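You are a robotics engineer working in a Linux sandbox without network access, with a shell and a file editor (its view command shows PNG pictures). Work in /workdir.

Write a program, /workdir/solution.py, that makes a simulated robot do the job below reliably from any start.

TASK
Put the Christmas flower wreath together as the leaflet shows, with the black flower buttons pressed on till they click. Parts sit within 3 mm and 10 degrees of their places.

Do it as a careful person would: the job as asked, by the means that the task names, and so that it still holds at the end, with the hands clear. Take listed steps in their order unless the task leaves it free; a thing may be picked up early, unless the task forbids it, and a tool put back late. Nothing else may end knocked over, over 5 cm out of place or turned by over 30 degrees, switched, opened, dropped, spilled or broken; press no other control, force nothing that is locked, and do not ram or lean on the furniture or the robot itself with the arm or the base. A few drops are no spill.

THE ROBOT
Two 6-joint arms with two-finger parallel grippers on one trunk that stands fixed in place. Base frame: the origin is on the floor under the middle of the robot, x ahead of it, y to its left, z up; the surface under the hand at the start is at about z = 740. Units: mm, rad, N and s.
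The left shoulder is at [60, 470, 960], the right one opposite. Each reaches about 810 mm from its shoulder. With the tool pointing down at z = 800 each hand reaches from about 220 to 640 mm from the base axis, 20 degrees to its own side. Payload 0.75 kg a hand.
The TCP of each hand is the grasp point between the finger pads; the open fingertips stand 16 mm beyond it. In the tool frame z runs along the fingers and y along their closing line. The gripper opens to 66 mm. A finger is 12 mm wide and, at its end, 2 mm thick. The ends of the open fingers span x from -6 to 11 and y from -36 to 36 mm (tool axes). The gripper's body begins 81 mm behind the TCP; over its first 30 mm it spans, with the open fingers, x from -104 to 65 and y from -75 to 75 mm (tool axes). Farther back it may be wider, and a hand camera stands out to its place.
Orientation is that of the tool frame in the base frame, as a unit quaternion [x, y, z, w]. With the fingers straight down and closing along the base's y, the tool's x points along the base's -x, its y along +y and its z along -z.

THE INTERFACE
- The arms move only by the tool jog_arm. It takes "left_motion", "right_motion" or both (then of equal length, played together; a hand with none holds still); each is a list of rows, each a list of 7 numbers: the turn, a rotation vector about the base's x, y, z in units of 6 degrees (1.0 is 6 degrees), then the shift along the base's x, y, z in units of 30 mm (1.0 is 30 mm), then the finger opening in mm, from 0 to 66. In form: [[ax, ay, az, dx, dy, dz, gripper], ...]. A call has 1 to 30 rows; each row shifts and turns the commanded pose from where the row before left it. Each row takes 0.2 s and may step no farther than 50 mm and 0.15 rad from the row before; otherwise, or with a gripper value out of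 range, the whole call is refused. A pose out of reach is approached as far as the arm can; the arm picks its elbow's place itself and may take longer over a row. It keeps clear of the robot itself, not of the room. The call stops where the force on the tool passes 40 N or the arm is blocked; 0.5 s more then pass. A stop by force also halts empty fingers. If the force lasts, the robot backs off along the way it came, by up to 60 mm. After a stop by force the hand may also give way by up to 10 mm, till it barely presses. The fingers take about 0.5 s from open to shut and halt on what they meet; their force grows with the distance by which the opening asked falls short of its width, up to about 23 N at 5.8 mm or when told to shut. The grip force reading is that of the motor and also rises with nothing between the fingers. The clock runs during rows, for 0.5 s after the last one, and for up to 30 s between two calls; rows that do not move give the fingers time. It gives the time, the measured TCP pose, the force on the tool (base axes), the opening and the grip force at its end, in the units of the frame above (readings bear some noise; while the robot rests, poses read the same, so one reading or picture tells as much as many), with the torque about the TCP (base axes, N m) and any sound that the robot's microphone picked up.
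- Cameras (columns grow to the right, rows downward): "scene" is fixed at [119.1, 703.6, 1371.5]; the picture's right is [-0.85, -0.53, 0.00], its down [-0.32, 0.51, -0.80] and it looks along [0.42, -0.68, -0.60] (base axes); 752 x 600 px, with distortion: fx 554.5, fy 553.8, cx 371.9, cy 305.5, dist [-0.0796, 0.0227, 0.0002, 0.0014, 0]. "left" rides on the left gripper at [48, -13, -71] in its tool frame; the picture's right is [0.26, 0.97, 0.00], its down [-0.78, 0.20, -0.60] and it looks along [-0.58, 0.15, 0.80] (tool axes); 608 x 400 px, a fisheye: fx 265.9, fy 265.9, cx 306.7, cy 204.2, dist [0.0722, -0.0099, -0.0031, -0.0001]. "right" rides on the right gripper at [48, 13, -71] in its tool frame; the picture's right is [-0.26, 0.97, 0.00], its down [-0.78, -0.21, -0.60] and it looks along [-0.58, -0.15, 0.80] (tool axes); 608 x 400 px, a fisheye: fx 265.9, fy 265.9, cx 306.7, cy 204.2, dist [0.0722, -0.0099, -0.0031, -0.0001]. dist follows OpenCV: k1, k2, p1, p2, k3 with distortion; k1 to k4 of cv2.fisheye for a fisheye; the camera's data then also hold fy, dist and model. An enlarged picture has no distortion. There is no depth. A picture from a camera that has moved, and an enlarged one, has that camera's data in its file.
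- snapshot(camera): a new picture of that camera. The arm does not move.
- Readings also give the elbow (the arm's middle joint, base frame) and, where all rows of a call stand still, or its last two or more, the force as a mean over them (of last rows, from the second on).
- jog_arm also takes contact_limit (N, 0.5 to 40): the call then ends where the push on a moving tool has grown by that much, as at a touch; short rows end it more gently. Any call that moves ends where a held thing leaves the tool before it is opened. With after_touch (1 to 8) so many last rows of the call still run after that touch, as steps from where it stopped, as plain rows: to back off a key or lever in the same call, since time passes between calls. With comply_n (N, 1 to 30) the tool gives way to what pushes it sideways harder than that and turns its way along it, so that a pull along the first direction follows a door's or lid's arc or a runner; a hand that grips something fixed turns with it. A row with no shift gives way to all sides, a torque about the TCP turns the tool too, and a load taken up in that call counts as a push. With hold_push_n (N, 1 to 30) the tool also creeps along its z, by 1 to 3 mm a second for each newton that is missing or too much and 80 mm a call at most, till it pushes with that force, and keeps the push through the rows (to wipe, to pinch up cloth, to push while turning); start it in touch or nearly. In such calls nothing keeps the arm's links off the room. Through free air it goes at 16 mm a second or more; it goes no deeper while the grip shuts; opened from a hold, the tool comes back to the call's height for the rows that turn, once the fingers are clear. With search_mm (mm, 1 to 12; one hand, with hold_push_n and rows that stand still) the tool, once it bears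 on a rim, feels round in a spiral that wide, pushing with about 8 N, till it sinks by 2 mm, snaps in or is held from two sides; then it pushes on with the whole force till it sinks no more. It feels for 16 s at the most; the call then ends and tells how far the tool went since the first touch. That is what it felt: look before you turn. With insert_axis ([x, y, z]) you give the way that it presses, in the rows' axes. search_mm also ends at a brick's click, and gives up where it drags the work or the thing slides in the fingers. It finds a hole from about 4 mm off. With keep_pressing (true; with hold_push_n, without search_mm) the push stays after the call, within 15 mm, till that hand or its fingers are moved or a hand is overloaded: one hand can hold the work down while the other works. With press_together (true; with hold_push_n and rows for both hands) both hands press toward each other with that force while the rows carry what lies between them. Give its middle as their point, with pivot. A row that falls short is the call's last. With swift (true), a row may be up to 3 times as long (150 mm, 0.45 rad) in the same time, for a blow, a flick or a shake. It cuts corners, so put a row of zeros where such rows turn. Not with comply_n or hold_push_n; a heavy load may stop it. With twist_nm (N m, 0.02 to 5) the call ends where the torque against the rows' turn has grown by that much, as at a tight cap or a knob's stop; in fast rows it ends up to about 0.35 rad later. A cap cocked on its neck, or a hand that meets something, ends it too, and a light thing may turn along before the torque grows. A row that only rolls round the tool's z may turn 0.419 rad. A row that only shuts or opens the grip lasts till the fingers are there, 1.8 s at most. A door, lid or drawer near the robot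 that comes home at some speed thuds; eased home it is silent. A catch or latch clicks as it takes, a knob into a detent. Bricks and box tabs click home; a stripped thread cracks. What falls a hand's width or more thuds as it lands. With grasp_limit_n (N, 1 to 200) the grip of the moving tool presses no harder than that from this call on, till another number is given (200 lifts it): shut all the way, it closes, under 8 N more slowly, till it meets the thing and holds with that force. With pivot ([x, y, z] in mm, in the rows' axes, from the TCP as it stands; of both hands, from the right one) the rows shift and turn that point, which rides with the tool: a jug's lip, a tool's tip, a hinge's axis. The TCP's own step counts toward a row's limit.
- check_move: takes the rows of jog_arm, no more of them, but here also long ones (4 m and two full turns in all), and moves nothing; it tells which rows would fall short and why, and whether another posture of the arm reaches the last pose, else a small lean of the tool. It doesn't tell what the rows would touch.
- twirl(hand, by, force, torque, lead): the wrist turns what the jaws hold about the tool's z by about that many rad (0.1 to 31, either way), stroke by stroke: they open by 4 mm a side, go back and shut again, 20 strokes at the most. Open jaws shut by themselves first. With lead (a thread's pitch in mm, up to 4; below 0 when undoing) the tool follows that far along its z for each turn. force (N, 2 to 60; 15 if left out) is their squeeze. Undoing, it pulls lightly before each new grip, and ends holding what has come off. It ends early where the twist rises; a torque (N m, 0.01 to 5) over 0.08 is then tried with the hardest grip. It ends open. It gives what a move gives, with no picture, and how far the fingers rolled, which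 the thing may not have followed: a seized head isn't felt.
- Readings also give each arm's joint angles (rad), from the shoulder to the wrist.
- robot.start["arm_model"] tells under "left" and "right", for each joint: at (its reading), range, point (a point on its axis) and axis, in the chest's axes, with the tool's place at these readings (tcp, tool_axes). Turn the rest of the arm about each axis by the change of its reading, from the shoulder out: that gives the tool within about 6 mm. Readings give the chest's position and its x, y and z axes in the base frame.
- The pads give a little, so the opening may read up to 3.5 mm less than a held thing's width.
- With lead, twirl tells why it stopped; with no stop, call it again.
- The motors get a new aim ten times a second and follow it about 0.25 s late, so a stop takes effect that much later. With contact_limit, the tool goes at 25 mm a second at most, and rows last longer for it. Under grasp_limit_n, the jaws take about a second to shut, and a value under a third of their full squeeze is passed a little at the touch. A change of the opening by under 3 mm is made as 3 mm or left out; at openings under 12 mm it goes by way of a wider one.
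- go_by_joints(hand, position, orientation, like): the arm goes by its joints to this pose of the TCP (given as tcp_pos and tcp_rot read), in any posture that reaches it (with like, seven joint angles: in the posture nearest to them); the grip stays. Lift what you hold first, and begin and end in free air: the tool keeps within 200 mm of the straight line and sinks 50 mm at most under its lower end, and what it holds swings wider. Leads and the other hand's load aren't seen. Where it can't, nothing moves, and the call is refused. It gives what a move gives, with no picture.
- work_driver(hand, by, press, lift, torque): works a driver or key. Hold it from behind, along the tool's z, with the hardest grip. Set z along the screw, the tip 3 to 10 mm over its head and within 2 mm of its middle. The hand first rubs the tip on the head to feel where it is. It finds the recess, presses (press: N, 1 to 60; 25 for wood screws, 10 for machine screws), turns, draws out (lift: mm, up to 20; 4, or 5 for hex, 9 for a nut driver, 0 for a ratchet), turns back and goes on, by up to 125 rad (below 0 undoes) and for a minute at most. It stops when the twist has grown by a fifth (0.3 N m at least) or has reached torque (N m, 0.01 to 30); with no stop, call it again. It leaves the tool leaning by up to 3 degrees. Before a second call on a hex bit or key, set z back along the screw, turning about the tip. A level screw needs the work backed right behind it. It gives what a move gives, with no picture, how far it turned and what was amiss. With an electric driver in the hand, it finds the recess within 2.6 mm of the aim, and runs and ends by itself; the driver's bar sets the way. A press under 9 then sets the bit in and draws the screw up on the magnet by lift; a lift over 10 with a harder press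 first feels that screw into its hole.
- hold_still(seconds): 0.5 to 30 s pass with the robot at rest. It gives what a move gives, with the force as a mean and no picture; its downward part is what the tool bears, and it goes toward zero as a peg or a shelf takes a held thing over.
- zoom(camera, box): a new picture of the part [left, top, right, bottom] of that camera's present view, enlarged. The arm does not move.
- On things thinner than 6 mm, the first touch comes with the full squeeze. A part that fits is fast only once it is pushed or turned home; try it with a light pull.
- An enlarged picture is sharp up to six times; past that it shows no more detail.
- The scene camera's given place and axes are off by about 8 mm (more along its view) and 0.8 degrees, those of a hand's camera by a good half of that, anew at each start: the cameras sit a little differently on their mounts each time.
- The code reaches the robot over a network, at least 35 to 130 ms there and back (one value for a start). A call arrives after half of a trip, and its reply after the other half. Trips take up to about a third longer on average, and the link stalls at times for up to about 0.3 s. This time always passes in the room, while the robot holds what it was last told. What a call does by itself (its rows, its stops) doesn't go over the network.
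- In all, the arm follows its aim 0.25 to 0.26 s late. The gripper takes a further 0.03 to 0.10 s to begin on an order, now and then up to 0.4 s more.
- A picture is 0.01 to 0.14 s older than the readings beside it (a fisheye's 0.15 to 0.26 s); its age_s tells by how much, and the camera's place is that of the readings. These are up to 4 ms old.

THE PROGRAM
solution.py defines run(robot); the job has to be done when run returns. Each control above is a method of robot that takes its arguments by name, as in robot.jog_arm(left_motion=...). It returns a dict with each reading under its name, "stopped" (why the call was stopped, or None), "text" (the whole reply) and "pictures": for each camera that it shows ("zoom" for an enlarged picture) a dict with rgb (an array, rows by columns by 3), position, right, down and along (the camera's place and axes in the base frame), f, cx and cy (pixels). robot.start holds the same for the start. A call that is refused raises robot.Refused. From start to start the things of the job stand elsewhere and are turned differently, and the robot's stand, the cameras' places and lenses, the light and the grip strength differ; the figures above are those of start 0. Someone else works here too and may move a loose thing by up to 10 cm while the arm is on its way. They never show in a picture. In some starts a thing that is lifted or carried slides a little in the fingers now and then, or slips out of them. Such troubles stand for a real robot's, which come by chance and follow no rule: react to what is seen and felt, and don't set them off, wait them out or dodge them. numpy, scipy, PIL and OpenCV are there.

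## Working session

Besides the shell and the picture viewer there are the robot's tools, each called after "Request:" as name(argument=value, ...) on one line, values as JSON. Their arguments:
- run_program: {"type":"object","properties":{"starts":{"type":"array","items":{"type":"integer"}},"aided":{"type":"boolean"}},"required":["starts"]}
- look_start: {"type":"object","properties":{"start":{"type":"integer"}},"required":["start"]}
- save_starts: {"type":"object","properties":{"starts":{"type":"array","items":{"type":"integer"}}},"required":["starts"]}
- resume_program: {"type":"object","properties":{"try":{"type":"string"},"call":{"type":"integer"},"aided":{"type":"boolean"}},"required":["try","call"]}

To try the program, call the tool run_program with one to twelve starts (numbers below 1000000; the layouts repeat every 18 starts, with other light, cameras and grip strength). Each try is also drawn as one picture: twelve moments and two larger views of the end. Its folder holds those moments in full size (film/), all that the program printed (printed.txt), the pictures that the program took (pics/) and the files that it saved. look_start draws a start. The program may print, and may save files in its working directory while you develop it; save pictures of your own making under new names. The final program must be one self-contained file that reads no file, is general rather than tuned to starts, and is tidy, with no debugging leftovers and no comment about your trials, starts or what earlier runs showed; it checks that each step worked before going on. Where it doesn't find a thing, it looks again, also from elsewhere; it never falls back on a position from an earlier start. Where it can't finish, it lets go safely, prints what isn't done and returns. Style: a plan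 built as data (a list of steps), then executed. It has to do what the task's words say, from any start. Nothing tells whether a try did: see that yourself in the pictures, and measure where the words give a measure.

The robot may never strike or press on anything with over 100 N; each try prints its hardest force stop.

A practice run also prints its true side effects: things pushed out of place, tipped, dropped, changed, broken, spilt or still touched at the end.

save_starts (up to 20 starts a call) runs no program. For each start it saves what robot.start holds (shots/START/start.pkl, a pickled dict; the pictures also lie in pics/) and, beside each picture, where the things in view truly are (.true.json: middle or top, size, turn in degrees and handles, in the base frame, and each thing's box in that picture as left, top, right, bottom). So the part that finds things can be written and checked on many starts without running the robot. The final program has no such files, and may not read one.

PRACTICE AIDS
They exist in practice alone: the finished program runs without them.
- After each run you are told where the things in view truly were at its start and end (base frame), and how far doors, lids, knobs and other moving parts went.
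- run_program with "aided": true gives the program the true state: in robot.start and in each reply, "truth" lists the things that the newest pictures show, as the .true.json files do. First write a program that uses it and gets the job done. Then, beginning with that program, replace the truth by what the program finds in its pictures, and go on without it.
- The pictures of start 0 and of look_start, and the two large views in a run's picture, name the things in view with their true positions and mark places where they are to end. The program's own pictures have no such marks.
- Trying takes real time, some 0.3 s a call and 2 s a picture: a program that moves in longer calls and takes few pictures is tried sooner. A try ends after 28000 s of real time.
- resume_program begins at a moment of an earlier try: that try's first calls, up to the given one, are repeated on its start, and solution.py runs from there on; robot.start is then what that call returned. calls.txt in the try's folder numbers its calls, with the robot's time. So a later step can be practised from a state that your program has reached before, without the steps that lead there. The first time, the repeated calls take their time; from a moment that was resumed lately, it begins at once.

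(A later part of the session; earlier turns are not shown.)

Request:
run_program(starts=[828,829,830,831,832,833,835,838,840,841,843,845])

```text
start 828: the program ran to its end; ended at 675 s after 472 calls; force stops 0; side effects: none; picture: runs/056_start828/film.png
truly, at the start (base frame, mm): wreath ring middle [527.0, -50.0, 759.0], turned -88.0 degrees; wooden leaf pair middle [363.0, 386.0, 760.0], turned -171.0 degrees; pink wooden flower middle [541.0, 350.0, 760.0], turned 99.0 degrees; holly collar middle [369.0, -314.0, 761.0], turned 131.0 degrees; red battery candle middle [535.0, -248.0, 794.0], turned 101.0 degrees; wooden leaf pair middle [373.0, 323.0, 760.0], turned -171.0 degrees; orange wooden flower middle [455.0, 402.0, 760.0], turned 124.0 degrees; holly collar middle [388.0, -412.0, 761.0], turned 131.0 degrees; red battery candle middle [545.0, -303.0, 794.0], turned 101.0 degrees; wooden leaf pair middle [383.0, 260.0, 760.0], turned -171.0 degrees; teal wooden flower middle [475.0, 275.0, 760.0], turned 149.0 degrees; holly collar middle [458.0, -297.0, 761.0], turned 131.0 degrees; red battery candle middle [556.0, -358.0, 794.0], turned 101.0 degrees; wooden leaf pair middle [393.0, 196.0, 760.0], turned -171.0 degrees; yellow wooden flower middle [559.0, 222.0, 760.0], turned 174.0 degrees; holly collar middle [476.0, -395.0, 761.0], turned 131.0 degrees
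truly, at the end (base frame, mm): wreath ring middle [552.0, 2.0, 759.0], turned -89.0 degrees; wooden leaf pair middle [363.0, 386.0, 760.0], turned -171.0 degrees; pink wooden flower middle [541.0, 350.0, 760.0], turned 99.0 degrees; holly collar middle [369.0, -314.0, 761.0], turned 131.0 degrees; red battery candle middle [535.0, -248.0, 794.0], turned 101.0 degrees; wooden leaf pair middle [373.0, 323.0, 760.0], turned -171.0 degrees; orange wooden flower middle [455.0, 402.0, 760.0], turned 124.0 degrees; holly collar middle [388.0, -412.0, 761.0], turned 131.0 degrees; red battery candle middle [545.0, -303.0, 794.0], turned 101.0 degrees; wooden leaf pair middle [383.0, 260.0, 760.0], turned -171.0 degrees; teal wooden flower middle [475.0, 275.0, 760.0], turned 149.0 degrees; holly collar middle [458.0, -297.0, 761.0], turned 131.0 degrees; red battery candle middle [556.0, -358.0, 794.0], turned 101.0 degrees; wooden leaf pair middle [393.0, 196.0, 760.0], turned -171.0 degrees; yellow wooden flower middle [559.0, 222.0, 760.0], turned 174.0 degrees; holly collar middle [476.0, -395.0, 761.0], turned 131.0 degrees
Setback: the ring has been moved.
Setback: the ring cannot be brought within reach.
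Setback: the ring cannot be brought within reach.
Setback: the ring cannot be brought within reach.
Setback: the ring cannot be brought within reach.
Setback: the ring cannot be brought within reach.
Setback: the ring cannot be brought within reach.
Setback: the ring cannot be brought within reach.
Setback: the ring cannot be brought within reach.
Setback: the ring cannot be brought within reach.
Setback: the ring cannot be brought within reach.
Setback: the ring cannot be brought within reach.
Setback: the ring cannot be brought within reach.
Setback: the ring cannot be brought within reach.
Setback: the ring cannot be brought within reach.
Setback: the ring cannot be brought within reach.
Stopped, because the ring cannot be brought within reach.
Not mounted: a leaf pair
Not mounted: a leaf pair
Not mounted: a leaf pair
Not mounted: a leaf pair
Not mounted: pink flower
Not mounted: orange flower
Not mounted: teal flower
Not mounted: yellow flower
Not mounted: a button
Not mounted: a button
Not mounted: a button
Not mounted: a button
Not mounted: a collar
Not mounted: a collar
Not mounted: a collar
Not mounted: a collar
Not mounted: a candle
Not mounted: a candle
Not mounted: a candle
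Not mounted: a candle

start 829: the program ran to its end; ended at 1133 s after 794 calls; force stops 0; side effects: none; picture: runs/056_start829/film.png
truly, at the start (base frame, mm): wreath ring middle [434.0, 46.0, 759.0], turned -87.0 degrees; wooden leaf pair middle [305.0, 444.0, 760.0], turned -176.0 degrees; pink wooden flower middle [480.0, 395.0, 760.0], turned 94.0 degrees; holly collar middle [355.0, -251.0, 761.0], turned 133.0 degrees; red battery candle middle [517.0, -177.0, 794.0], turned 103.0 degrees; wooden leaf pair middle [310.0, 380.0, 760.0], turned -176.0 degrees; orange wooden flower middle [398.0, 453.0, 760.0], turned 119.0 degrees; holly collar middle [379.0, -349.0, 761.0], turned 133.0 degrees; red battery candle middle [531.0, -232.0, 794.0], turned 103.0 degrees; wooden leaf pair middle [315.0, 317.0, 760.0], turned -176.0 degrees; teal wooden flower middle [408.0, 325.0, 760.0], turned 144.0 degrees; holly collar middle [443.0, -230.0, 761.0], turned 133.0 degrees; red battery candle middle [544.0, -286.0, 794.0], turned 103.0 degrees; wooden leaf pair middle [320.0, 253.0, 760.0], turned -176.0 degrees; yellow wooden flower middle [488.0, 266.0, 760.0], turned 169.0 degrees; holly collar middle [466.0, -328.0, 761.0], turned 133.0 degrees
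truly, at the end (base frame, mm): wreath ring middle [367.0, -25.0, 759.0], turned -173.0 degrees; wooden leaf pair middle [464.0, -24.0, 758.0], turned 58.0 degrees; pink wooden flower middle [355.0, 59.0, 766.0], turned -119.0 degrees; holly collar middle [308.0, -112.0, 759.0], turned 172.0 degrees; red battery candle middle [309.0, -113.0, 801.0], turned -173.0 degrees; wooden leaf pair middle [356.0, 60.0, 758.0], turned -33.0 degrees; orange wooden flower middle [270.0, -48.0, 766.0], turned -173.0 degrees; holly collar middle [427.0, 41.0, 759.0], turned -68.0 degrees; red battery candle middle [445.0, -95.0, 801.0], turned 112.0 degrees; wooden leaf pair middle [380.0, -132.0, 758.0], turned -33.0 degrees; teal wooden flower middle [380.0, -134.0, 766.0], turned -82.0 degrees; holly collar middle [291.0, 23.0, 759.0], turned -158.0 degrees; red battery candle middle [291.0, 23.0, 801.0], turned 126.0 degrees; wooden leaf pair middle [272.0, -48.0, 758.0], turned -123.0 degrees; yellow wooden flower middle [465.0, -22.0, 766.0], turned 79.0 degrees; holly collar middle [445.0, -95.0, 759.0], turned 142.0 degrees
The wreath is complete.

start 830: the program ran to its end; ended at 1242 s after 844 calls; force stops 0; side effects: none; picture: runs/056_start830/film.png
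truly, at the start (base frame, mm): wreath ring middle [488.0, -1.0, 759.0], turned -93.0 degrees; wooden leaf pair middle [355.0, 399.0, 760.0], turned -180.0 degrees; pink wooden flower middle [525.0, 337.0, 760.0], turned 90.0 degrees; holly collar middle [335.0, -240.0, 761.0], turned 119.0 degrees; red battery candle middle [511.0, -210.0, 794.0], turned 89.0 degrees; wooden leaf pair middle [355.0, 335.0, 760.0], turned -180.0 degrees; orange wooden flower middle [448.0, 401.0, 760.0], turned 115.0 degrees; holly collar middle [333.0, -340.0, 761.0], turned 119.0 degrees; red battery candle middle [509.0, -266.0, 794.0], turned 89.0 degrees; wooden leaf pair middle [355.0, 271.0, 760.0], turned -180.0 degrees; teal wooden flower middle [448.0, 272.0, 760.0], turned 140.0 degrees; holly collar middle [425.0, -242.0, 761.0], turned 119.0 degrees; red battery candle middle [508.0, -322.0, 794.0], turned 89.0 degrees; wooden leaf pair middle [355.0, 207.0, 760.0], turned -180.0 degrees; yellow wooden flower middle [523.0, 208.0, 760.0], turned 165.0 degrees; holly collar middle [423.0, -342.0, 761.0], turned 119.0 degrees
truly, at the end (base frame, mm): wreath ring middle [381.0, -27.0, 759.0], turned 139.0 degrees; wooden leaf pair middle [438.0, 38.0, 758.0], turned 101.0 degrees; pink wooden flower middle [439.0, 37.0, 766.0], turned -23.0 degrees; holly collar middle [368.0, 61.0, 759.0], turned -86.0 degrees; red battery candle middle [381.0, -132.0, 801.0], turned 151.0 degrees; wooden leaf pair middle [447.0, -99.0, 758.0], turned 9.0 degrees; orange wooden flower middle [300.0, 29.0, 766.0], turned 139.0 degrees; holly collar middle [471.0, -29.0, 759.0], turned -56.0 degrees; red battery candle middle [277.0, -42.0, 801.0], turned 121.0 degrees; wooden leaf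 pair middle [301.0, 28.0, 758.0], turned 9.0 degrees; teal wooden flower middle [310.0, -110.0, 766.0], turned -131.0 degrees; holly collar middle [277.0, -42.0, 759.0], turned 124.0 degrees; red battery candle middle [471.0, -28.0, 801.0], turned 81.0 degrees; wooden leaf pair middle [310.0, -109.0, 758.0], turned -81.0 degrees; yellow wooden flower middle [449.0, -98.0, 766.0], turned 31.0 degrees; holly collar middle [381.0, -133.0, 759.0], turned -145.0 degrees
The wreath is complete.

start 831: the program ran to its end; ended at 1177 s after 822 calls; force stops 0; side effects: none; picture: runs/056_start831/film.png
truly, at the start (base frame, mm): wreath ring middle [518.0, 57.0, 759.0], turned 86.0 degrees; wooden leaf pair middle [347.0, 469.0, 760.0], turned -178.0 degrees; pink wooden flower middle [519.0, 412.0, 760.0], turned 92.0 degrees; holly collar middle [359.0, -216.0, 761.0], turned 137.0 degrees; red battery candle middle [517.0, -133.0, 794.0], turned 107.0 degrees; wooden leaf pair middle [349.0, 405.0, 760.0], turned -178.0 degrees; orange wooden flower middle [440.0, 473.0, 760.0], turned 117.0 degrees; holly collar middle [388.0, -312.0, 761.0], turned 137.0 degrees; red battery candle middle [533.0, -187.0, 794.0], turned 107.0 degrees; wooden leaf pair middle [351.0, 341.0, 760.0], turned -178.0 degrees; teal wooden flower middle [444.0, 345.0, 760.0], turned 142.0 degrees; holly collar middle [445.0, -190.0, 761.0], turned 137.0 degrees; red battery candle middle [549.0, -240.0, 794.0], turned 107.0 degrees; wooden leaf pair middle [353.0, 277.0, 760.0], turned -178.0 degrees; yellow wooden flower middle [521.0, 283.0, 760.0], turned 167.0 degrees; holly collar middle [474.0, -286.0, 761.0], turned 137.0 degrees
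truly, at the end (base frame, mm): wreath ring middle [372.0, 33.0, 759.0], turned -165.0 degrees; wooden leaf pair middle [400.0, -72.0, 758.0], turned 155.0 degrees; pink wooden flower middle [348.0, 114.0, 766.0], turned -112.0 degrees; holly collar middle [291.0, 70.0, 759.0], turned 31.0 degrees; red battery candle middle [327.0, -62.0, 801.0], turned 94.0 degrees; wooden leaf pair middle [281.0, -4.0, 758.0], turned -115.0 degrees; orange wooden flower middle [279.0, -4.0, 766.0], turned -165.0 degrees; holly collar middle [422.0, 107.0, 759.0], turned 61.0 degrees; red battery candle middle [290.0, 70.0, 801.0], turned 139.0 degrees; wooden leaf pair middle [349.0, 116.0, 758.0], turned -25.0 degrees; teal wooden flower middle [401.0, -73.0, 766.0], turned -73.0 degrees; holly collar middle [459.0, -26.0, 759.0], turned -150.0 degrees; red battery candle middle [459.0, -26.0, 801.0], turned 108.0 degrees; wooden leaf pair middle [468.0, 48.0, 758.0], turned 65.0 degrees; yellow wooden flower middle [468.0, 50.0, 766.0], turned 88.0 degrees; holly collar middle [327.0, -62.0, 759.0], turned -120.0 degrees
The wreath is complete.

start 832: the program ran to its end; ended at 1216 s after 792 calls; force stops 0; side effects: none; picture: runs/056_start832/film.png
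truly, at the start (base frame, mm): wreath ring middle [475.0, 12.0, 759.0], turned 15.0 degrees; wooden leaf pair middle [346.0, 443.0, 760.0], turned -179.0 degrees; pink wooden flower middle [517.0, 383.0, 760.0], turned 91.0 degrees; holly collar middle [345.0, -240.0, 761.0], turned 120.0 degrees; red battery candle middle [520.0, -206.0, 794.0], turned 90.0 degrees; wooden leaf pair middle [347.0, 379.0, 760.0], turned -179.0 degrees; orange wooden flower middle [439.0, 446.0, 760.0], turned 116.0 degrees; holly collar middle [345.0, -340.0, 761.0], turned 120.0 degrees; red battery candle middle [520.0, -262.0, 794.0], turned 90.0 degrees; wooden leaf pair middle [348.0, 315.0, 760.0], turned -179.0 degrees; teal wooden flower middle [441.0, 317.0, 760.0], turned 141.0 degrees; holly collar middle [435.0, -240.0, 761.0], turned 120.0 degrees; red battery candle middle [520.0, -318.0, 794.0], turned 90.0 degrees; wooden leaf pair middle [349.0, 251.0, 760.0], turned -179.0 degrees; yellow wooden flower middle [517.0, 254.0, 760.0], turned 166.0 degrees; holly collar middle [435.0, -340.0, 761.0], turned 120.0 degrees
truly, at the end (base frame, mm): wreath ring middle [362.0, -26.0, 759.0], turned -168.0 degrees; wooden leaf pair middle [384.0, -131.0, 758.0], turned -28.0 degrees; pink wooden flower middle [345.0, 59.0, 766.0], turned 31.0 degrees; holly collar middle [311.0, -118.0, 759.0], turned 118.0 degrees; red battery candle middle [311.0, -117.0, 801.0], turned 57.0 degrees; wooden leaf pair middle [459.0, -16.0, 758.0], turned 62.0 degrees; orange wooden flower middle [268.0, -57.0, 766.0], turned -168.0 degrees; holly collar middle [417.0, 45.0, 759.0], turned -63.0 degrees; red battery candle middle [283.0, 16.0, 801.0], turned 101.0 degrees; wooden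 leaf pair middle [344.0, 58.0, 758.0], turned 152.0 degrees; teal wooden flower middle [385.0, -133.0, 766.0], turned -77.0 degrees; holly collar middle [445.0, -89.0, 759.0], turned 87.0 degrees; red battery candle middle [445.0, -89.0, 801.0], turned 72.0 degrees; wooden leaf pair middle [269.0, -57.0, 758.0], turned 62.0 degrees; yellow wooden flower middle [459.0, -15.0, 766.0], turned 84.0 degrees; holly collar middle [282.0, 17.0, 759.0], turned -153.0 degrees
The wreath is complete.

start 833: the program ran to its end; ended at 1688 s after 1093 calls; force stops 0; side effects: none; picture: runs/056_start833/film.png
truly, at the start (base frame, mm): wreath ring middle [427.0, 84.0, 759.0], turned 178.0 degrees; wooden leaf pair middle [330.0, 554.0, 760.0], turned 178.0 degrees; pink wooden flower middle [497.0, 485.0, 760.0], turned 88.0 degrees; holly collar middle [329.0, -156.0, 761.0], turned 124.0 degrees; red battery candle middle [501.0, -110.0, 794.0], turned 94.0 degrees; wooden leaf pair middle [327.0, 490.0, 760.0], turned 178.0 degrees; orange wooden flower middle [423.0, 552.0, 760.0], turned 113.0 degrees; holly collar middle [336.0, -255.0, 761.0], turned 124.0 degrees; red battery candle middle [505.0, -166.0, 794.0], turned 94.0 degrees; wooden leaf pair middle [325.0, 426.0, 760.0], turned 178.0 degrees; teal wooden flower middle [418.0, 424.0, 760.0], turned 138.0 degrees; holly collar middle [419.0, -149.0, 761.0], turned 124.0 degrees; red battery candle middle [509.0, -222.0, 794.0], turned 94.0 degrees; wooden leaf pair middle [323.0, 362.0, 760.0], turned 178.0 degrees; yellow wooden flower middle [491.0, 356.0, 760.0], turned 163.0 degrees; holly collar middle [426.0, -249.0, 761.0], turned 124.0 degrees
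truly, at the end (base frame, mm): wreath ring middle [364.0, 63.0, 759.0], turned -158.0 degrees; wooden leaf pair middle [459.0, 88.0, 758.0], turned 72.0 degrees; pink wooden flower middle [332.0, 142.0, 766.0], turned -106.0 degrees; holly collar middle [330.0, -36.0, 759.0], turned -175.0 degrees; red battery candle middle [279.0, 91.0, 801.0], turned 116.0 degrees; wooden leaf pair middle [333.0, 143.0, 758.0], turned 163.0 degrees; orange wooden flower middle [277.0, 18.0, 766.0], turned 130.0 degrees; holly collar middle [457.0, 14.0, 759.0], turned 156.0 degrees; red battery candle middle [457.0, 15.0, 801.0], turned 111.0 degrees; wooden leaf pair middle [278.0, 17.0, 758.0], turned 72.0 degrees; teal wooden flower middle [403.0, -36.0, 766.0], turned 147.0 degrees; holly collar middle [407.0, 141.0, 759.0], turned -52.0 degrees; red battery candle middle [407.0, 142.0, 801.0], turned -102.0 degrees; wooden leaf pair middle [404.0, -37.0, 758.0], turned -18.0 degrees; yellow wooden flower middle [459.0, 90.0, 766.0], turned 94.0 degrees; holly collar middle [280.0, 91.0, 759.0], turned 96.0 degrees
The wreath is complete.

start 835: the program ran to its end; ended at 1608 s after 1072 calls; force stops 0; side effects: none; picture: runs/056_start835/film.png
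truly, at the start (base frame, mm): wreath ring middle [479.0, 57.0, 759.0], turned 16.0 degrees; wooden leaf pair middle [412.0, 479.0, 760.0], turned 178.0 degrees; pink wooden flower middle [580.0, 411.0, 760.0], turned 88.0 degrees; holly collar middle [391.0, -186.0, 761.0], turned 120.0 degrees; red battery candle middle [566.0, -151.0, 794.0], turned 90.0 degrees; wooden leaf pair middle [410.0, 415.0, 760.0], turned 178.0 degrees; orange wooden flower middle [505.0, 477.0, 760.0], turned 113.0 degrees; holly collar middle [392.0, -286.0, 761.0], turned 120.0 degrees; red battery candle middle [566.0, -207.0, 794.0], turned 90.0 degrees; wooden leaf pair middle [407.0, 351.0, 760.0], turned 178.0 degrees; teal wooden flower middle [500.0, 349.0, 760.0], turned 138.0 degrees; holly collar middle [481.0, -185.0, 761.0], turned 120.0 degrees; red battery candle middle [566.0, -263.0, 794.0], turned 90.0 degrees; wooden leaf pair middle [405.0, 287.0, 760.0], turned 178.0 degrees; yellow wooden flower middle [573.0, 282.0, 760.0], turned 163.0 degrees; holly collar middle [482.0, -285.0, 761.0], turned 120.0 degrees
truly, at the end (base frame, mm): wreath ring middle [418.0, 18.0, 759.0], turned -170.0 degrees; wooden leaf pair middle [515.0, 24.0, 758.0], turned -120.0 degrees; pink wooden flower middle [402.0, 101.0, 766.0], turned -116.0 degrees; holly collar middle [499.0, -49.0, 759.0], turned -95.0 degrees; red battery candle middle [340.0, 63.0, 801.0], turned 115.0 degrees; wooden leaf pair middle [436.0, -89.0, 758.0], turned -28.0 degrees; orange wooden flower middle [326.0, -11.0, 766.0], turned -27.0 degrees; holly collar middle [364.0, -73.0, 759.0], turned 176.0 degrees; red battery candle middle [499.0, -49.0, 801.0], turned 101.0 degrees; wooden leaf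 pair middle [324.0, -10.0, 758.0], turned -120.0 degrees; teal wooden flower middle [436.0, -90.0, 766.0], turned -79.0 degrees; holly collar middle [341.0, 63.0, 759.0], turned -35.0 degrees; red battery candle middle [475.0, 86.0, 801.0], turned -7.0 degrees; wooden leaf pair middle [402.0, 102.0, 758.0], turned 150.0 degrees; yellow wooden flower middle [514.0, 23.0, 766.0], turned -135.0 degrees; holly collar middle [475.0, 86.0, 759.0], turned -65.0 degrees
The wreath is complete.

start 838: the program ran to its end; ended at 1709 s after 1119 calls; force stops 0; side effects: none; picture: runs/056_start838/film.png
truly, at the start (base frame, mm): wreath ring middle [512.0, 94.0, 759.0], turned -12.0 degrees; wooden leaf pair middle [350.0, 526.0, 760.0], turned -180.0 degrees; pink wooden flower middle [520.0, 464.0, 760.0], turned 90.0 degrees; holly collar middle [329.0, -144.0, 761.0], turned 118.0 degrees; red battery candle middle [506.0, -118.0, 794.0], turned 88.0 degrees; wooden leaf pair middle [350.0, 462.0, 760.0], turned -180.0 degrees; orange wooden flower middle [443.0, 527.0, 760.0], turned 115.0 degrees; holly collar middle [325.0, -244.0, 761.0], turned 118.0 degrees; red battery candle middle [503.0, -174.0, 794.0], turned 88.0 degrees; wooden leaf pair middle [350.0, 398.0, 760.0], turned -180.0 degrees; teal wooden flower middle [443.0, 399.0, 760.0], turned 140.0 degrees; holly collar middle [419.0, -148.0, 761.0], turned 118.0 degrees; red battery candle middle [501.0, -230.0, 794.0], turned 88.0 degrees; wooden leaf pair middle [350.0, 334.0, 760.0], turned -180.0 degrees; yellow wooden flower middle [518.0, 334.0, 760.0], turned 165.0 degrees; holly collar middle [415.0, -248.0, 761.0], turned 118.0 degrees
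truly, at the end (base frame, mm): wreath ring middle [373.0, 62.0, 759.0], turned -167.0 degrees; wooden leaf pair middle [353.0, 146.0, 758.0], turned 153.0 degrees; pink wooden flower middle [355.0, 147.0, 766.0], turned 31.0 degrees; holly collar middle [293.0, 103.0, 759.0], turned 27.0 degrees; red battery candle middle [324.0, -31.0, 801.0], turned 128.0 degrees; wooden leaf pair middle [469.0, 74.0, 758.0], turned 62.0 degrees; orange wooden flower middle [282.0, 29.0, 766.0], turned -23.0 degrees; holly collar middle [457.0, 0.0, 759.0], turned -154.0 degrees; red battery candle middle [292.0, 103.0, 801.0], turned 133.0 degrees; wooden leaf pair middle [397.0, -43.0, 758.0], turned -27.0 degrees; teal wooden flower middle [396.0, -42.0, 766.0], turned 139.0 degrees; holly collar middle [427.0, 134.0, 759.0], turned -62.0 degrees; red battery candle middle [458.0, 1.0, 801.0], turned 76.0 degrees; wooden leaf pair middle [281.0, 30.0, 758.0], turned 63.0 degrees; yellow wooden flower middle [470.0, 76.0, 766.0], turned 86.0 degrees; holly collar middle [324.0, -31.0, 759.0], turned 116.0 degrees
Setback: the flower is not in the hand.
The wreath is complete.

start 840: the program ran to its end; ended at 1810 s after 1183 calls; force stops 0; side effects: none; picture: runs/056_start840/film.png
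truly, at the start (base frame, mm): wreath ring middle [540.0, -39.0, 759.0], turned 84.0 degrees; wooden leaf pair middle [432.0, 373.0, 760.0], turned 175.0 degrees; pink wooden flower middle [595.0, 295.0, 760.0], turned 85.0 degrees; holly collar middle [373.0, -304.0, 761.0], turned 127.0 degrees; red battery candle middle [543.0, -250.0, 794.0], turned 97.0 degrees; wooden leaf pair middle [426.0, 309.0, 760.0], turned 175.0 degrees; orange wooden flower middle [525.0, 365.0, 760.0], turned 110.0 degrees; holly collar middle [384.0, -403.0, 761.0], turned 127.0 degrees; red battery candle middle [549.0, -306.0, 794.0], turned 97.0 degrees; wooden leaf pair middle [420.0, 245.0, 760.0], turned 175.0 degrees; teal wooden flower middle [512.0, 238.0, 760.0], turned 135.0 degrees; holly collar middle [462.0, -294.0, 761.0], turned 127.0 degrees; red battery candle middle [556.0, -361.0, 794.0], turned 97.0 degrees; wooden leaf pair middle [414.0, 182.0, 760.0], turned 175.0 degrees; yellow wooden flower middle [581.0, 166.0, 760.0], turned 160.0 degrees; holly collar middle [474.0, -393.0, 761.0], turned 127.0 degrees
truly, at the end (base frame, mm): wreath ring middle [429.0, -88.0, 759.0], turned 49.0 degrees; wooden leaf pair middle [347.0, -17.0, 758.0], turned 9.0 degrees; pink wooden flower middle [493.0, -145.0, 766.0], turned -112.0 degrees; holly collar middle [517.0, -73.0, 759.0], turned 4.0 degrees; red battery candle middle [324.0, -87.0, 801.0], turned 103.0 degrees; wooden leaf pair middle [484.0, -7.0, 758.0], turned 99.0 degrees; orange wooden flower middle [485.0, -5.0, 766.0], turned 49.0 degrees; holly collar middle [413.0, 16.0, 759.0], turned -26.0 degrees; red battery candle middle [428.0, -177.0, 801.0], turned 133.0 degrees; wooden leaf pair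 middle [357.0, -154.0, 758.0], turned -82.0 degrees; teal wooden flower middle [349.0, -17.0, 766.0], turned -4.0 degrees; holly collar middle [428.0, -177.0, 759.0], turned 154.0 degrees; red battery candle middle [413.0, 16.0, 801.0], turned 101.0 degrees; wooden leaf pair middle [494.0, -144.0, 758.0], turned 9.0 degrees; yellow wooden flower middle [358.0, -155.0, 766.0], turned -58.0 degrees; holly collar middle [324.0, -87.0, 759.0], turned -176.0 degrees
Setback: what looked like a button is none.
The wreath is complete.

start 841: the program ran to its end; ended at 1509 s after 1001 calls; force stops 0; side effects: none; picture: runs/056_start841/film.png
truly, at the start (base frame, mm): wreath ring middle [426.0, -63.0, 759.0], turned -93.0 degrees; wooden leaf pair middle [314.0, 375.0, 760.0], turned 174.0 degrees; pink wooden flower middle [477.0, 295.0, 760.0], turned 84.0 degrees; holly collar middle [306.0, -292.0, 761.0], turned 119.0 degrees; red battery candle middle [482.0, -260.0, 794.0], turned 89.0 degrees; wooden leaf pair middle [308.0, 311.0, 760.0], turned 174.0 degrees; orange wooden flower middle [407.0, 367.0, 760.0], turned 109.0 degrees; holly collar middle [305.0, -392.0, 761.0], turned 119.0 degrees; red battery candle middle [481.0, -316.0, 794.0], turned 89.0 degrees; wooden leaf pair middle [301.0, 247.0, 760.0], turned 174.0 degrees; teal wooden flower middle [393.0, 239.0, 760.0], turned 134.0 degrees; holly collar middle [396.0, -293.0, 761.0], turned 119.0 degrees; red battery candle middle [481.0, -372.0, 794.0], turned 89.0 degrees; wooden leaf pair middle [295.0, 184.0, 760.0], turned 174.0 degrees; yellow wooden flower middle [462.0, 167.0, 760.0], turned 159.0 degrees; holly collar middle [395.0, -393.0, 761.0], turned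 119.0 degrees
truly, at the end (base frame, mm): wreath ring middle [358.0, -59.0, 759.0], turned 10.0 degrees; wooden leaf pair middle [338.0, 47.0, 758.0], turned 150.0 degrees; pink wooden flower middle [374.0, -143.0, 766.0], turned 65.0 degrees; holly collar middle [411.0, 31.0, 759.0], turned -124.0 degrees; red battery candle middle [301.0, -128.0, 801.0], turned 101.0 degrees; wooden leaf pair middle [260.0, -66.0, 758.0], turned 60.0 degrees; orange wooden flower middle [453.0, -31.0, 766.0], turned 11.0 degrees; holly collar middle [435.0, -104.0, 759.0], turned -35.0 degrees; red battery candle middle [276.0, 7.0, 801.0], turned 54.0 degrees; wooden leaf pair middle [451.0, -31.0, 758.0], turned 60.0 degrees; teal wooden flower middle [339.0, 46.0, 766.0], turned -44.0 degrees; holly collar middle [276.0, 7.0, 759.0], turned -155.0 degrees; red battery candle middle [435.0, -103.0, 801.0], turned 55.0 degrees; wooden leaf pair middle [373.0, -143.0, 758.0], turned 151.0 degrees; yellow wooden flower middle [260.0, -67.0, 766.0], turned -98.0 degrees; holly collar middle [301.0, -128.0, 759.0], turned 175.0 degrees
Setback: the hand was stopped on its way down.
The wreath is complete.

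start 843: the program ran to its end; ended at 1582 s after 1065 calls; force stops 0; side effects: none; picture: runs/056_start843/film.png
truly, at the start (base frame, mm): wreath ring middle [438.0, 117.0, 759.0], turned -177.0 degrees; wooden leaf pair middle [358.0, 517.0, 760.0], turned -178.0 degrees; pink wooden flower middle [530.0, 461.0, 760.0], turned 92.0 degrees; holly collar middle [358.0, -123.0, 761.0], turned 109.0 degrees; red battery candle middle [537.0, -122.0, 794.0], turned 79.0 degrees; wooden leaf pair middle [361.0, 453.0, 760.0], turned -178.0 degrees; orange wooden flower middle [451.0, 522.0, 760.0], turned 117.0 degrees; holly collar middle [340.0, -221.0, 761.0], turned 109.0 degrees; red battery candle middle [526.0, -177.0, 794.0], turned 79.0 degrees; wooden leaf pair middle [363.0, 389.0, 760.0], turned -178.0 degrees; teal wooden flower middle [456.0, 394.0, 760.0], turned 142.0 degrees; holly collar middle [447.0, -140.0, 761.0], turned 109.0 degrees; red battery candle middle [516.0, -232.0, 794.0], turned 79.0 degrees; wooden leaf pair middle [365.0, 325.0, 760.0], turned -178.0 degrees; yellow wooden flower middle [534.0, 332.0, 760.0], turned 167.0 degrees; holly collar middle [428.0, -238.0, 761.0], turned 109.0 degrees
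truly, at the end (base frame, mm): wreath ring middle [397.0, 96.0, 759.0], turned -125.0 degrees; wooden leaf pair middle [326.0, 145.0, 758.0], turned -164.0 degrees; pink wooden flower middle [327.0, 147.0, 766.0], turned 74.0 degrees; holly collar middle [311.0, 72.0, 759.0], turned 71.0 degrees; red battery candle middle [423.0, -5.0, 801.0], turned 107.0 degrees; wooden leaf pair middle [351.0, 10.0, 758.0], turned 106.0 degrees; orange wooden flower middle [349.0, 9.0, 766.0], turned -125.0 degrees; holly collar middle [501.0, 108.0, 759.0], turned -111.0 degrees; red battery candle middle [310.0, 73.0, 801.0], turned 122.0 degrees; wooden leaf pair middle [486.0, 36.0, 758.0], turned 15.0 degrees; teal wooden flower middle [486.0, 34.0, 766.0], turned -34.0 degrees; holly collar middle [388.0, 186.0, 759.0], turned -79.0 degrees; red battery candle middle [388.0, 186.0, 801.0], turned 48.0 degrees; wooden leaf pair middle [460.0, 170.0, 758.0], turned -74.0 degrees; yellow wooden flower middle [460.0, 168.0, 766.0], turned -89.0 degrees; holly collar middle [423.0, -5.0, 759.0], turned 161.0 degrees
Setback: the ring cannot be brought within reach.
The wreath is complete.

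start 845: the program ran to its end; ended at 1316 s after 892 calls; force stops 1, the hardest at 41 N; side effects: none; picture: runs/056_start845/film.png
truly, at the start (base frame, mm): wreath ring middle [392.0, 81.0, 759.0], turned -169.0 degrees; wooden leaf pair middle [300.0, 476.0, 760.0], turned -180.0 degrees; pink wooden flower middle [470.0, 414.0, 760.0], turned 90.0 degrees; holly collar middle [303.0, -192.0, 761.0], turned 127.0 degrees; red battery candle middle [473.0, -137.0, 794.0], turned 97.0 degrees; wooden leaf pair middle [300.0, 412.0, 760.0], turned -180.0 degrees; orange wooden flower middle [393.0, 477.0, 760.0], turned 115.0 degrees; holly collar middle [315.0, -291.0, 761.0], turned 127.0 degrees; red battery candle middle [480.0, -192.0, 794.0], turned 97.0 degrees; wooden leaf pair middle [300.0, 348.0, 760.0], turned -180.0 degrees; teal wooden flower middle [393.0, 349.0, 760.0], turned 140.0 degrees; holly collar middle [393.0, -181.0, 761.0], turned 127.0 degrees; red battery candle middle [486.0, -248.0, 794.0], turned 97.0 degrees; wooden leaf pair middle [300.0, 284.0, 760.0], turned -180.0 degrees; yellow wooden flower middle [468.0, 284.0, 760.0], turned 165.0 degrees; holly collar middle [405.0, -280.0, 761.0], turned 127.0 degrees
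truly, at the end (base frame, mm): wreath ring middle [322.0, 22.0, 759.0], turned 145.0 degrees; wooden leaf pair middle [371.0, 93.0, 758.0], turned 105.0 degrees; pink wooden flower middle [369.0, 92.0, 766.0], turned -161.0 degrees; holly collar middle [221.0, -4.0, 759.0], turned 131.0 degrees; red battery candle middle [333.0, -83.0, 801.0], turned 89.0 degrees; wooden leaf pair middle [236.0, 68.0, 758.0], turned 17.0 degrees; orange wooden flower middle [236.0, 67.0, 766.0], turned -71.0 degrees; holly collar middle [299.0, 108.0, 759.0], turned 41.0 degrees; red battery candle middle [220.0, -5.0, 801.0], turned -151.0 degrees; wooden leaf pair middle [396.0, -42.0, 758.0], turned 15.0 degrees; teal wooden flower middle [260.0, -65.0, 766.0], turned 92.0 degrees; holly collar middle [412.0, 30.0, 759.0], turned -109.0 degrees; red battery candle middle [411.0, 30.0, 801.0], turned 73.0 degrees; wooden leaf pair middle [260.0, -67.0, 758.0], turned -75.0 degrees; yellow wooden flower middle [397.0, -41.0, 766.0], turned 38.0 degrees; holly collar middle [334.0, -83.0, 759.0], turned 162.0 degrees
Setback: the hand was stopped on its way down.
Setback: the hand was stopped on its way down.
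The wreath is complete.
```

```bash
cd /workdir; ls; wc -l src/* solution.py; ls runs | tail -15; ls runs/056_start828; cat runs/056_start828/printed.txt | head -50
```

```text
__pycache__
dev
pics
runs
shots
solution.py
src
start0
    97 src/10_head.py
   266 src/20_shapes.py
   144 src/30_vision.py
   370 src/40_find.py
   318 src/50_arm.py
   108 src/60_slide.py
   829 src/70_job.py
  2098 solution.py
  4230 total
054_start730
054_start732
055_start730
056_start828
056_start829
056_start830
056_start831
056_start832
056_start833
056_start835
056_start838
056_start840
056_start841
056_start843
056_start845
calls.txt
film
film.png
pics
printed.txt
solution.py
Setback: the ring has been moved.
Setback: the ring cannot be brought within reach.
Setback: the ring cannot be brought within reach.
Setback: the ring cannot be brought within reach.
Setback: the ring cannot be brought within reach.
Setback: the ring cannot be brought within reach.
Setback: the ring cannot be brought within reach.
Setback: the ring cannot be brought within reach.
Setback: the ring cannot be brought within reach.
Setback: the ring cannot be brought within reach.
Setback: the ring cannot be brought within reach.
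Setback: the ring cannot be brought within reach.
Setback: the ring cannot be brought within reach.
Setback: the ring cannot be brought within reach.
Setback: the ring cannot be brought within reach.
Setback: the ring cannot be brought within reach.
Stopped, because the ring cannot be brought within reach.
Not mounted: a leaf pair
Not mounted: a leaf pair
Not mounted: a leaf pair
Not mounted: a leaf pair
Not mounted: pink flower
Not mounted: orange flower
Not mounted: teal flower
Not mounted: yellow flower
Not mounted: a button
Not mounted: a button
Not mounted: a button
Not mounted: a button
Not mounted: a collar
Not mounted: a collar
Not mounted: a collar
Not mounted: a collar
Not mounted: a candle
Not mounted: a candle
Not mounted: a candle
Not mounted: a candle
```

View /workdir/runs/056_start828/film.png

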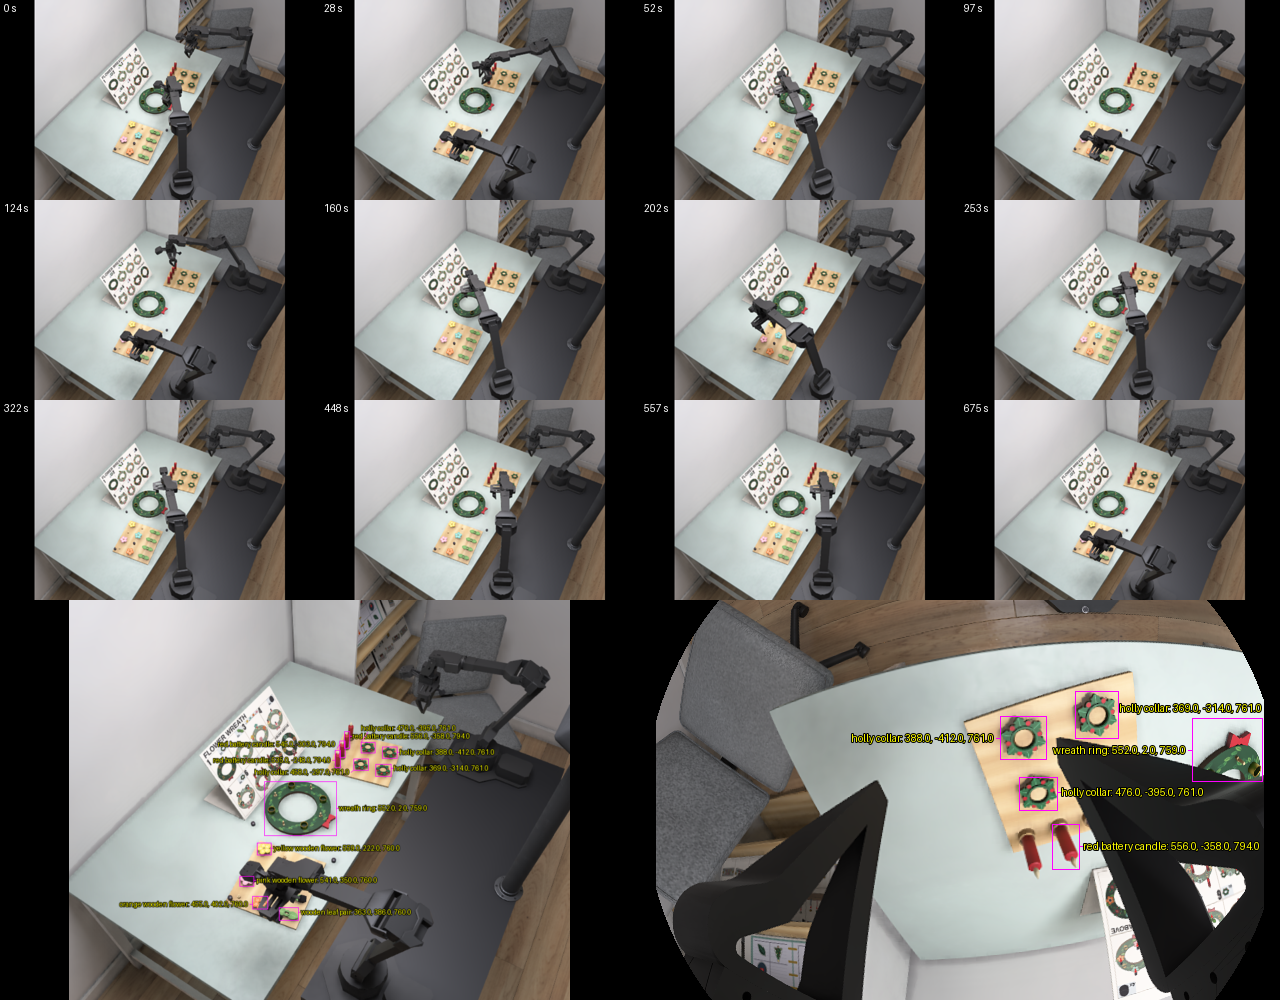

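```bash
cd /workdir; cat src/10_head.py; cat src/60_slide.py
```

```text
"""Puts the Christmas flower wreath together.

Everything is measured with the hand cameras, by fitting edge models of the ring and the parts.
The ring is slid and turned on the table so that each peg or cup comes within reach of the arm
that has its part. Units are mm and rad. A hand's frame lies between its fingertips, with z up
along the fingers, y along their closing line and x away from the camera.
"""
import copy
import re
from contextlib import contextmanager
from dataclasses import dataclass
from itertools import product
from typing import Callable

import cv2
import numpy as np
from numpy import pi, radians
from numpy.linalg import norm
from scipy import ndimage
from scipy.spatial.transform import Rotation

TABLE, BOARD, STAND = 740.0, 748.0, 756.0      # heights at which parts rest
UP = np.array([0.0, 0.0, 1.0])


class Trouble(Exception):
    """A step did not go as meant."""


# ---------------------------------------------------------------- poses

def rot(vector):
    return cv2.Rodrigues(np.array(vector, float))[0]


def rotvec(matrix):
    return Rotation.from_matrix(matrix).as_rotvec()


def frame(axes, origin):
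    T = np.eye(4)
    T[:3, :3], T[:3, 3] = axes, origin
    return T


def pose(x=0.0, y=0.0, z=0.0, yaw=0.0, pitch=0.0):
    return frame(rot(UP * yaw) @ rot([0, pitch, 0]), (x, y, z))


def inv(T):
    return frame(T[:3, :3].T, -T[:3, :3].T @ T[:3, 3])


def apply(T, points):
    return np.asarray(points) @ T[:3, :3].T + T[:3, 3]


def raised(T, height):
    return pose(z=height) @ T


def offset(T, origin):
    """Shift and turn, in base axes, that lead from the pose origin to T."""
    return np.r_[T[:3, 3] - origin[:3, 3], rotvec(T[:3, :3] @ origin[:3, :3].T)]


def moved(T, step):
    return frame(rot(step[3:]) @ T[:3, :3], T[:3, 3] + step[:3])


def lean(T):
    """The level rotation vector that takes the vertical to the z axis of T."""
    axis = np.cross(UP, T[:3, 2])
    return axis * np.arctan2(norm(axis), T[2, 2]) / (norm(axis) + 1e-12)


def heading(T):
    axes = rot(-lean(T)) @ T[:3, :3]
    return np.arctan2(axes[1, 0], axes[0, 0])


def upright(T):
    return pose(*T[:3, 3], heading(T))


def wrap(angle, period=2 * pi):
    return (angle + period / 2) % period - period / 2


def unit(angle):
    return np.stack([np.cos(angle), np.sin(angle)], -1)


def apart(A, B):
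    """Distance of two poses, seen from above."""
    return norm(A[:2, 3] - B[:2, 3])


# ---------------------------------------------------------------- planning slides of the ring

BAND_GRIPS = [pose(yaw=radians(at + peg)) @ pose(RING_MIDDLE, 0, -9, side * pi / 2)
              for peg in range(0, 360, 90) for at in (25, 65) for side in (1, -1)]
BAND_GAP = RING_OUTER - RING_INNER - 1.5       # the opening read with the band between the pads
BOW_CORNERS = np.array([(146, -29), (146, 0), (146, 29), (130, -29), (130, 29)]) @ (1, 1j)


def flat(T):
    return complex(T[0, 3], T[1, 3])


class Floor:
    """A map of the bare table around a place. Places on it are complex numbers."""

    STEP, HALF = 2.0, 360

    def __init__(self, centre):
        self.points = grid(centre, self.HALF, TABLE + 2, self.STEP)
        self.places = self.points[..., :2] @ (1, 1j)
        self.seen, self.edges = np.zeros(self.places.shape, bool), np.zeros(self.places.shape, bool)
        self.distance = None

    def add(self, view):
        seen, edges = clutter(view, self.points)
        self.seen |= seen
        self.edges |= edges

    def trust(self, place, radius):
        self.seen |= abs(self.places - place) < radius

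    def blind_spot(self, radius):
        """The middle of the widest unseen patch within a radius; None if there are only thin gaps."""
        width = ndimage.distance_transform_edt(~self.seen) * self.STEP
        width[abs(self.places - self.places.mean()) > radius] = 0
        return self.points.reshape(-1, 3)[width.argmax(), :2] if width.max() > 12 else None

    def close(self):
        """Ends the survey: what was not seen counts as taken, unless it is a thin gap."""
        labels, _ = ndimage.label(self.edges, np.ones((3, 3)))
        solid = self.edges & (np.bincount(labels.ravel()) > 10)[labels]
        unseen = ndimage.binary_opening(~self.seen, iterations=9, border_value=1)
        self.distance = ndimage.distance_transform_edt(np.pad(~(solid | unseen), 1))[1:-1, 1:-1] * self.STEP

    def room(self, places):
        index = (places - self.places[0, 0]) / self.STEP
        return self.distance[tuple(np.clip(np.round(part).astype(int), 0, len(self.places) - 1)
                                   for part in (index.imag, index.real))]

    def room_for_ring(self, centres, yaws):
        bow = centres[..., None] + np.exp(1j * yaws)[..., None] * BOW_CORNERS
        return np.minimum(self.room(centres) - RING_OUTER, self.room(bow).min(-1))


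def plan_slide(floor, wreath, arms, seats, reach, setbacks):
    """The best next straight slide of the ring to bring seats within reach of the first arm.

    Gives the arm, its grip on the band and the ring's new pose as seen from the old one,
    or None where no slide helps. Grips at the hand poses in setbacks are shunned.
    """
    centre, yaw = flat(wreath.T), heading(wreath.T)
    ticks, turns = np.arange(-27, 28) * 8.0, np.arange(-12, 12) * pi / 12
    x, y, turn = np.meshgrid(ticks, ticks, turns, indexing="ij")
    shift, here = x + 1j * y, (27, 27, 12)
    room = floor.room_for_ring(centre + shift, yaw + turn)
    margin = min(7, room[here] - 1)
    free, toll = room >= margin, 0.5 + 0.06 * np.maximum(16 - room, 0)

    places = (centre + shift)[..., None] + np.exp(1j * (yaw + turn))[..., None] * [flat(s) for s in seats]
    beyond = abs(places - complex(*arms[0].shoulder[:2])) - reach
    count = (beyond < 0).sum(-1)
    worth = 16 * count + np.clip(-beyond, 0, 25).sum(-1) / 10 + 0.15 * np.minimum(room, 25)
    cost = np.where(free & (count > 0), -worth, np.inf)
    for _ in range(70):
        nearby = np.min([np.roll(cost, way, axis) for axis in range(3) for way in (1, -1)], 0)
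        cost = np.where(free, np.minimum(cost, nearby + toll), np.inf)

    better = (cost < cost[here]) & (abs(turn) < radians(125))
    if count[here]:
        better &= (cost < -worth[here] - 8) & ((count > count[here]) | (cost < cost[here] - 2.5))
    effort = cost + 0.02 * abs(shift) + 0.8 * abs(turn) - 2 * (cost == -worth)
    shift, turn, effort = shift[better], turn[better], effort[better]
    along = np.linspace(0, 1, 13)
    centres, yaws = centre + shift[:, None] * along, yaw + turn[:, None] * along
    room = floor.room_for_ring(centres, yaws)
    effort = np.where(room.min(1) >= margin - 1, effort + 0.2 * np.maximum(16 - room[:, -1], 0), np.inf)

    choice, least = None, np.inf
    for arm, grip in ((arm, grip) for arm in arms for grip in BAND_GRIPS):
        opened, closed = (clearance(apply(grip, hand_points(gap)), wreath.posts()) for gap in (OPEN, BAND_GAP))
        if not len(effort) or opened < 1:
            continue
        outward = np.exp(1j * yaws) * flat(grip)
        hand = centres + outward - complex(*arm.shoulder[:2])
        roll = wrap(yaws + heading(grip) - np.angle(hand))
        finger = floor.room(centres + outward * (1 + 37 / RING_MIDDLE))[:, [0, -1]]
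        possible = ((abs(hand) < FULL_REACH - 12) & (abs(roll) < ROLL_LIMIT - 0.1)).all(1) & (finger > 4).all(1)
        tried = sum(apart(wreath.T @ grip, T) < 12 for T in setbacks)
        awkward = 4 * (arm is not arms[0]) + 6 * tried + 0.6 * max(0, 6 - closed) + abs(hand).max(1) / 60
        total = np.where(possible, effort + awkward, np.inf)
        k = total.argmin()
        if total[k] < least:
            local = shift[k] * np.exp(-1j * yaw)
            choice, least = (arm, grip, (local.real, local.imag, turn[k])), total[k]
    note('plan',cost[here],count[here],margin,len(effort),least,choice and choice[0].side,np.array(choice[2] if choice else 0))  #DEV
    return choice
```

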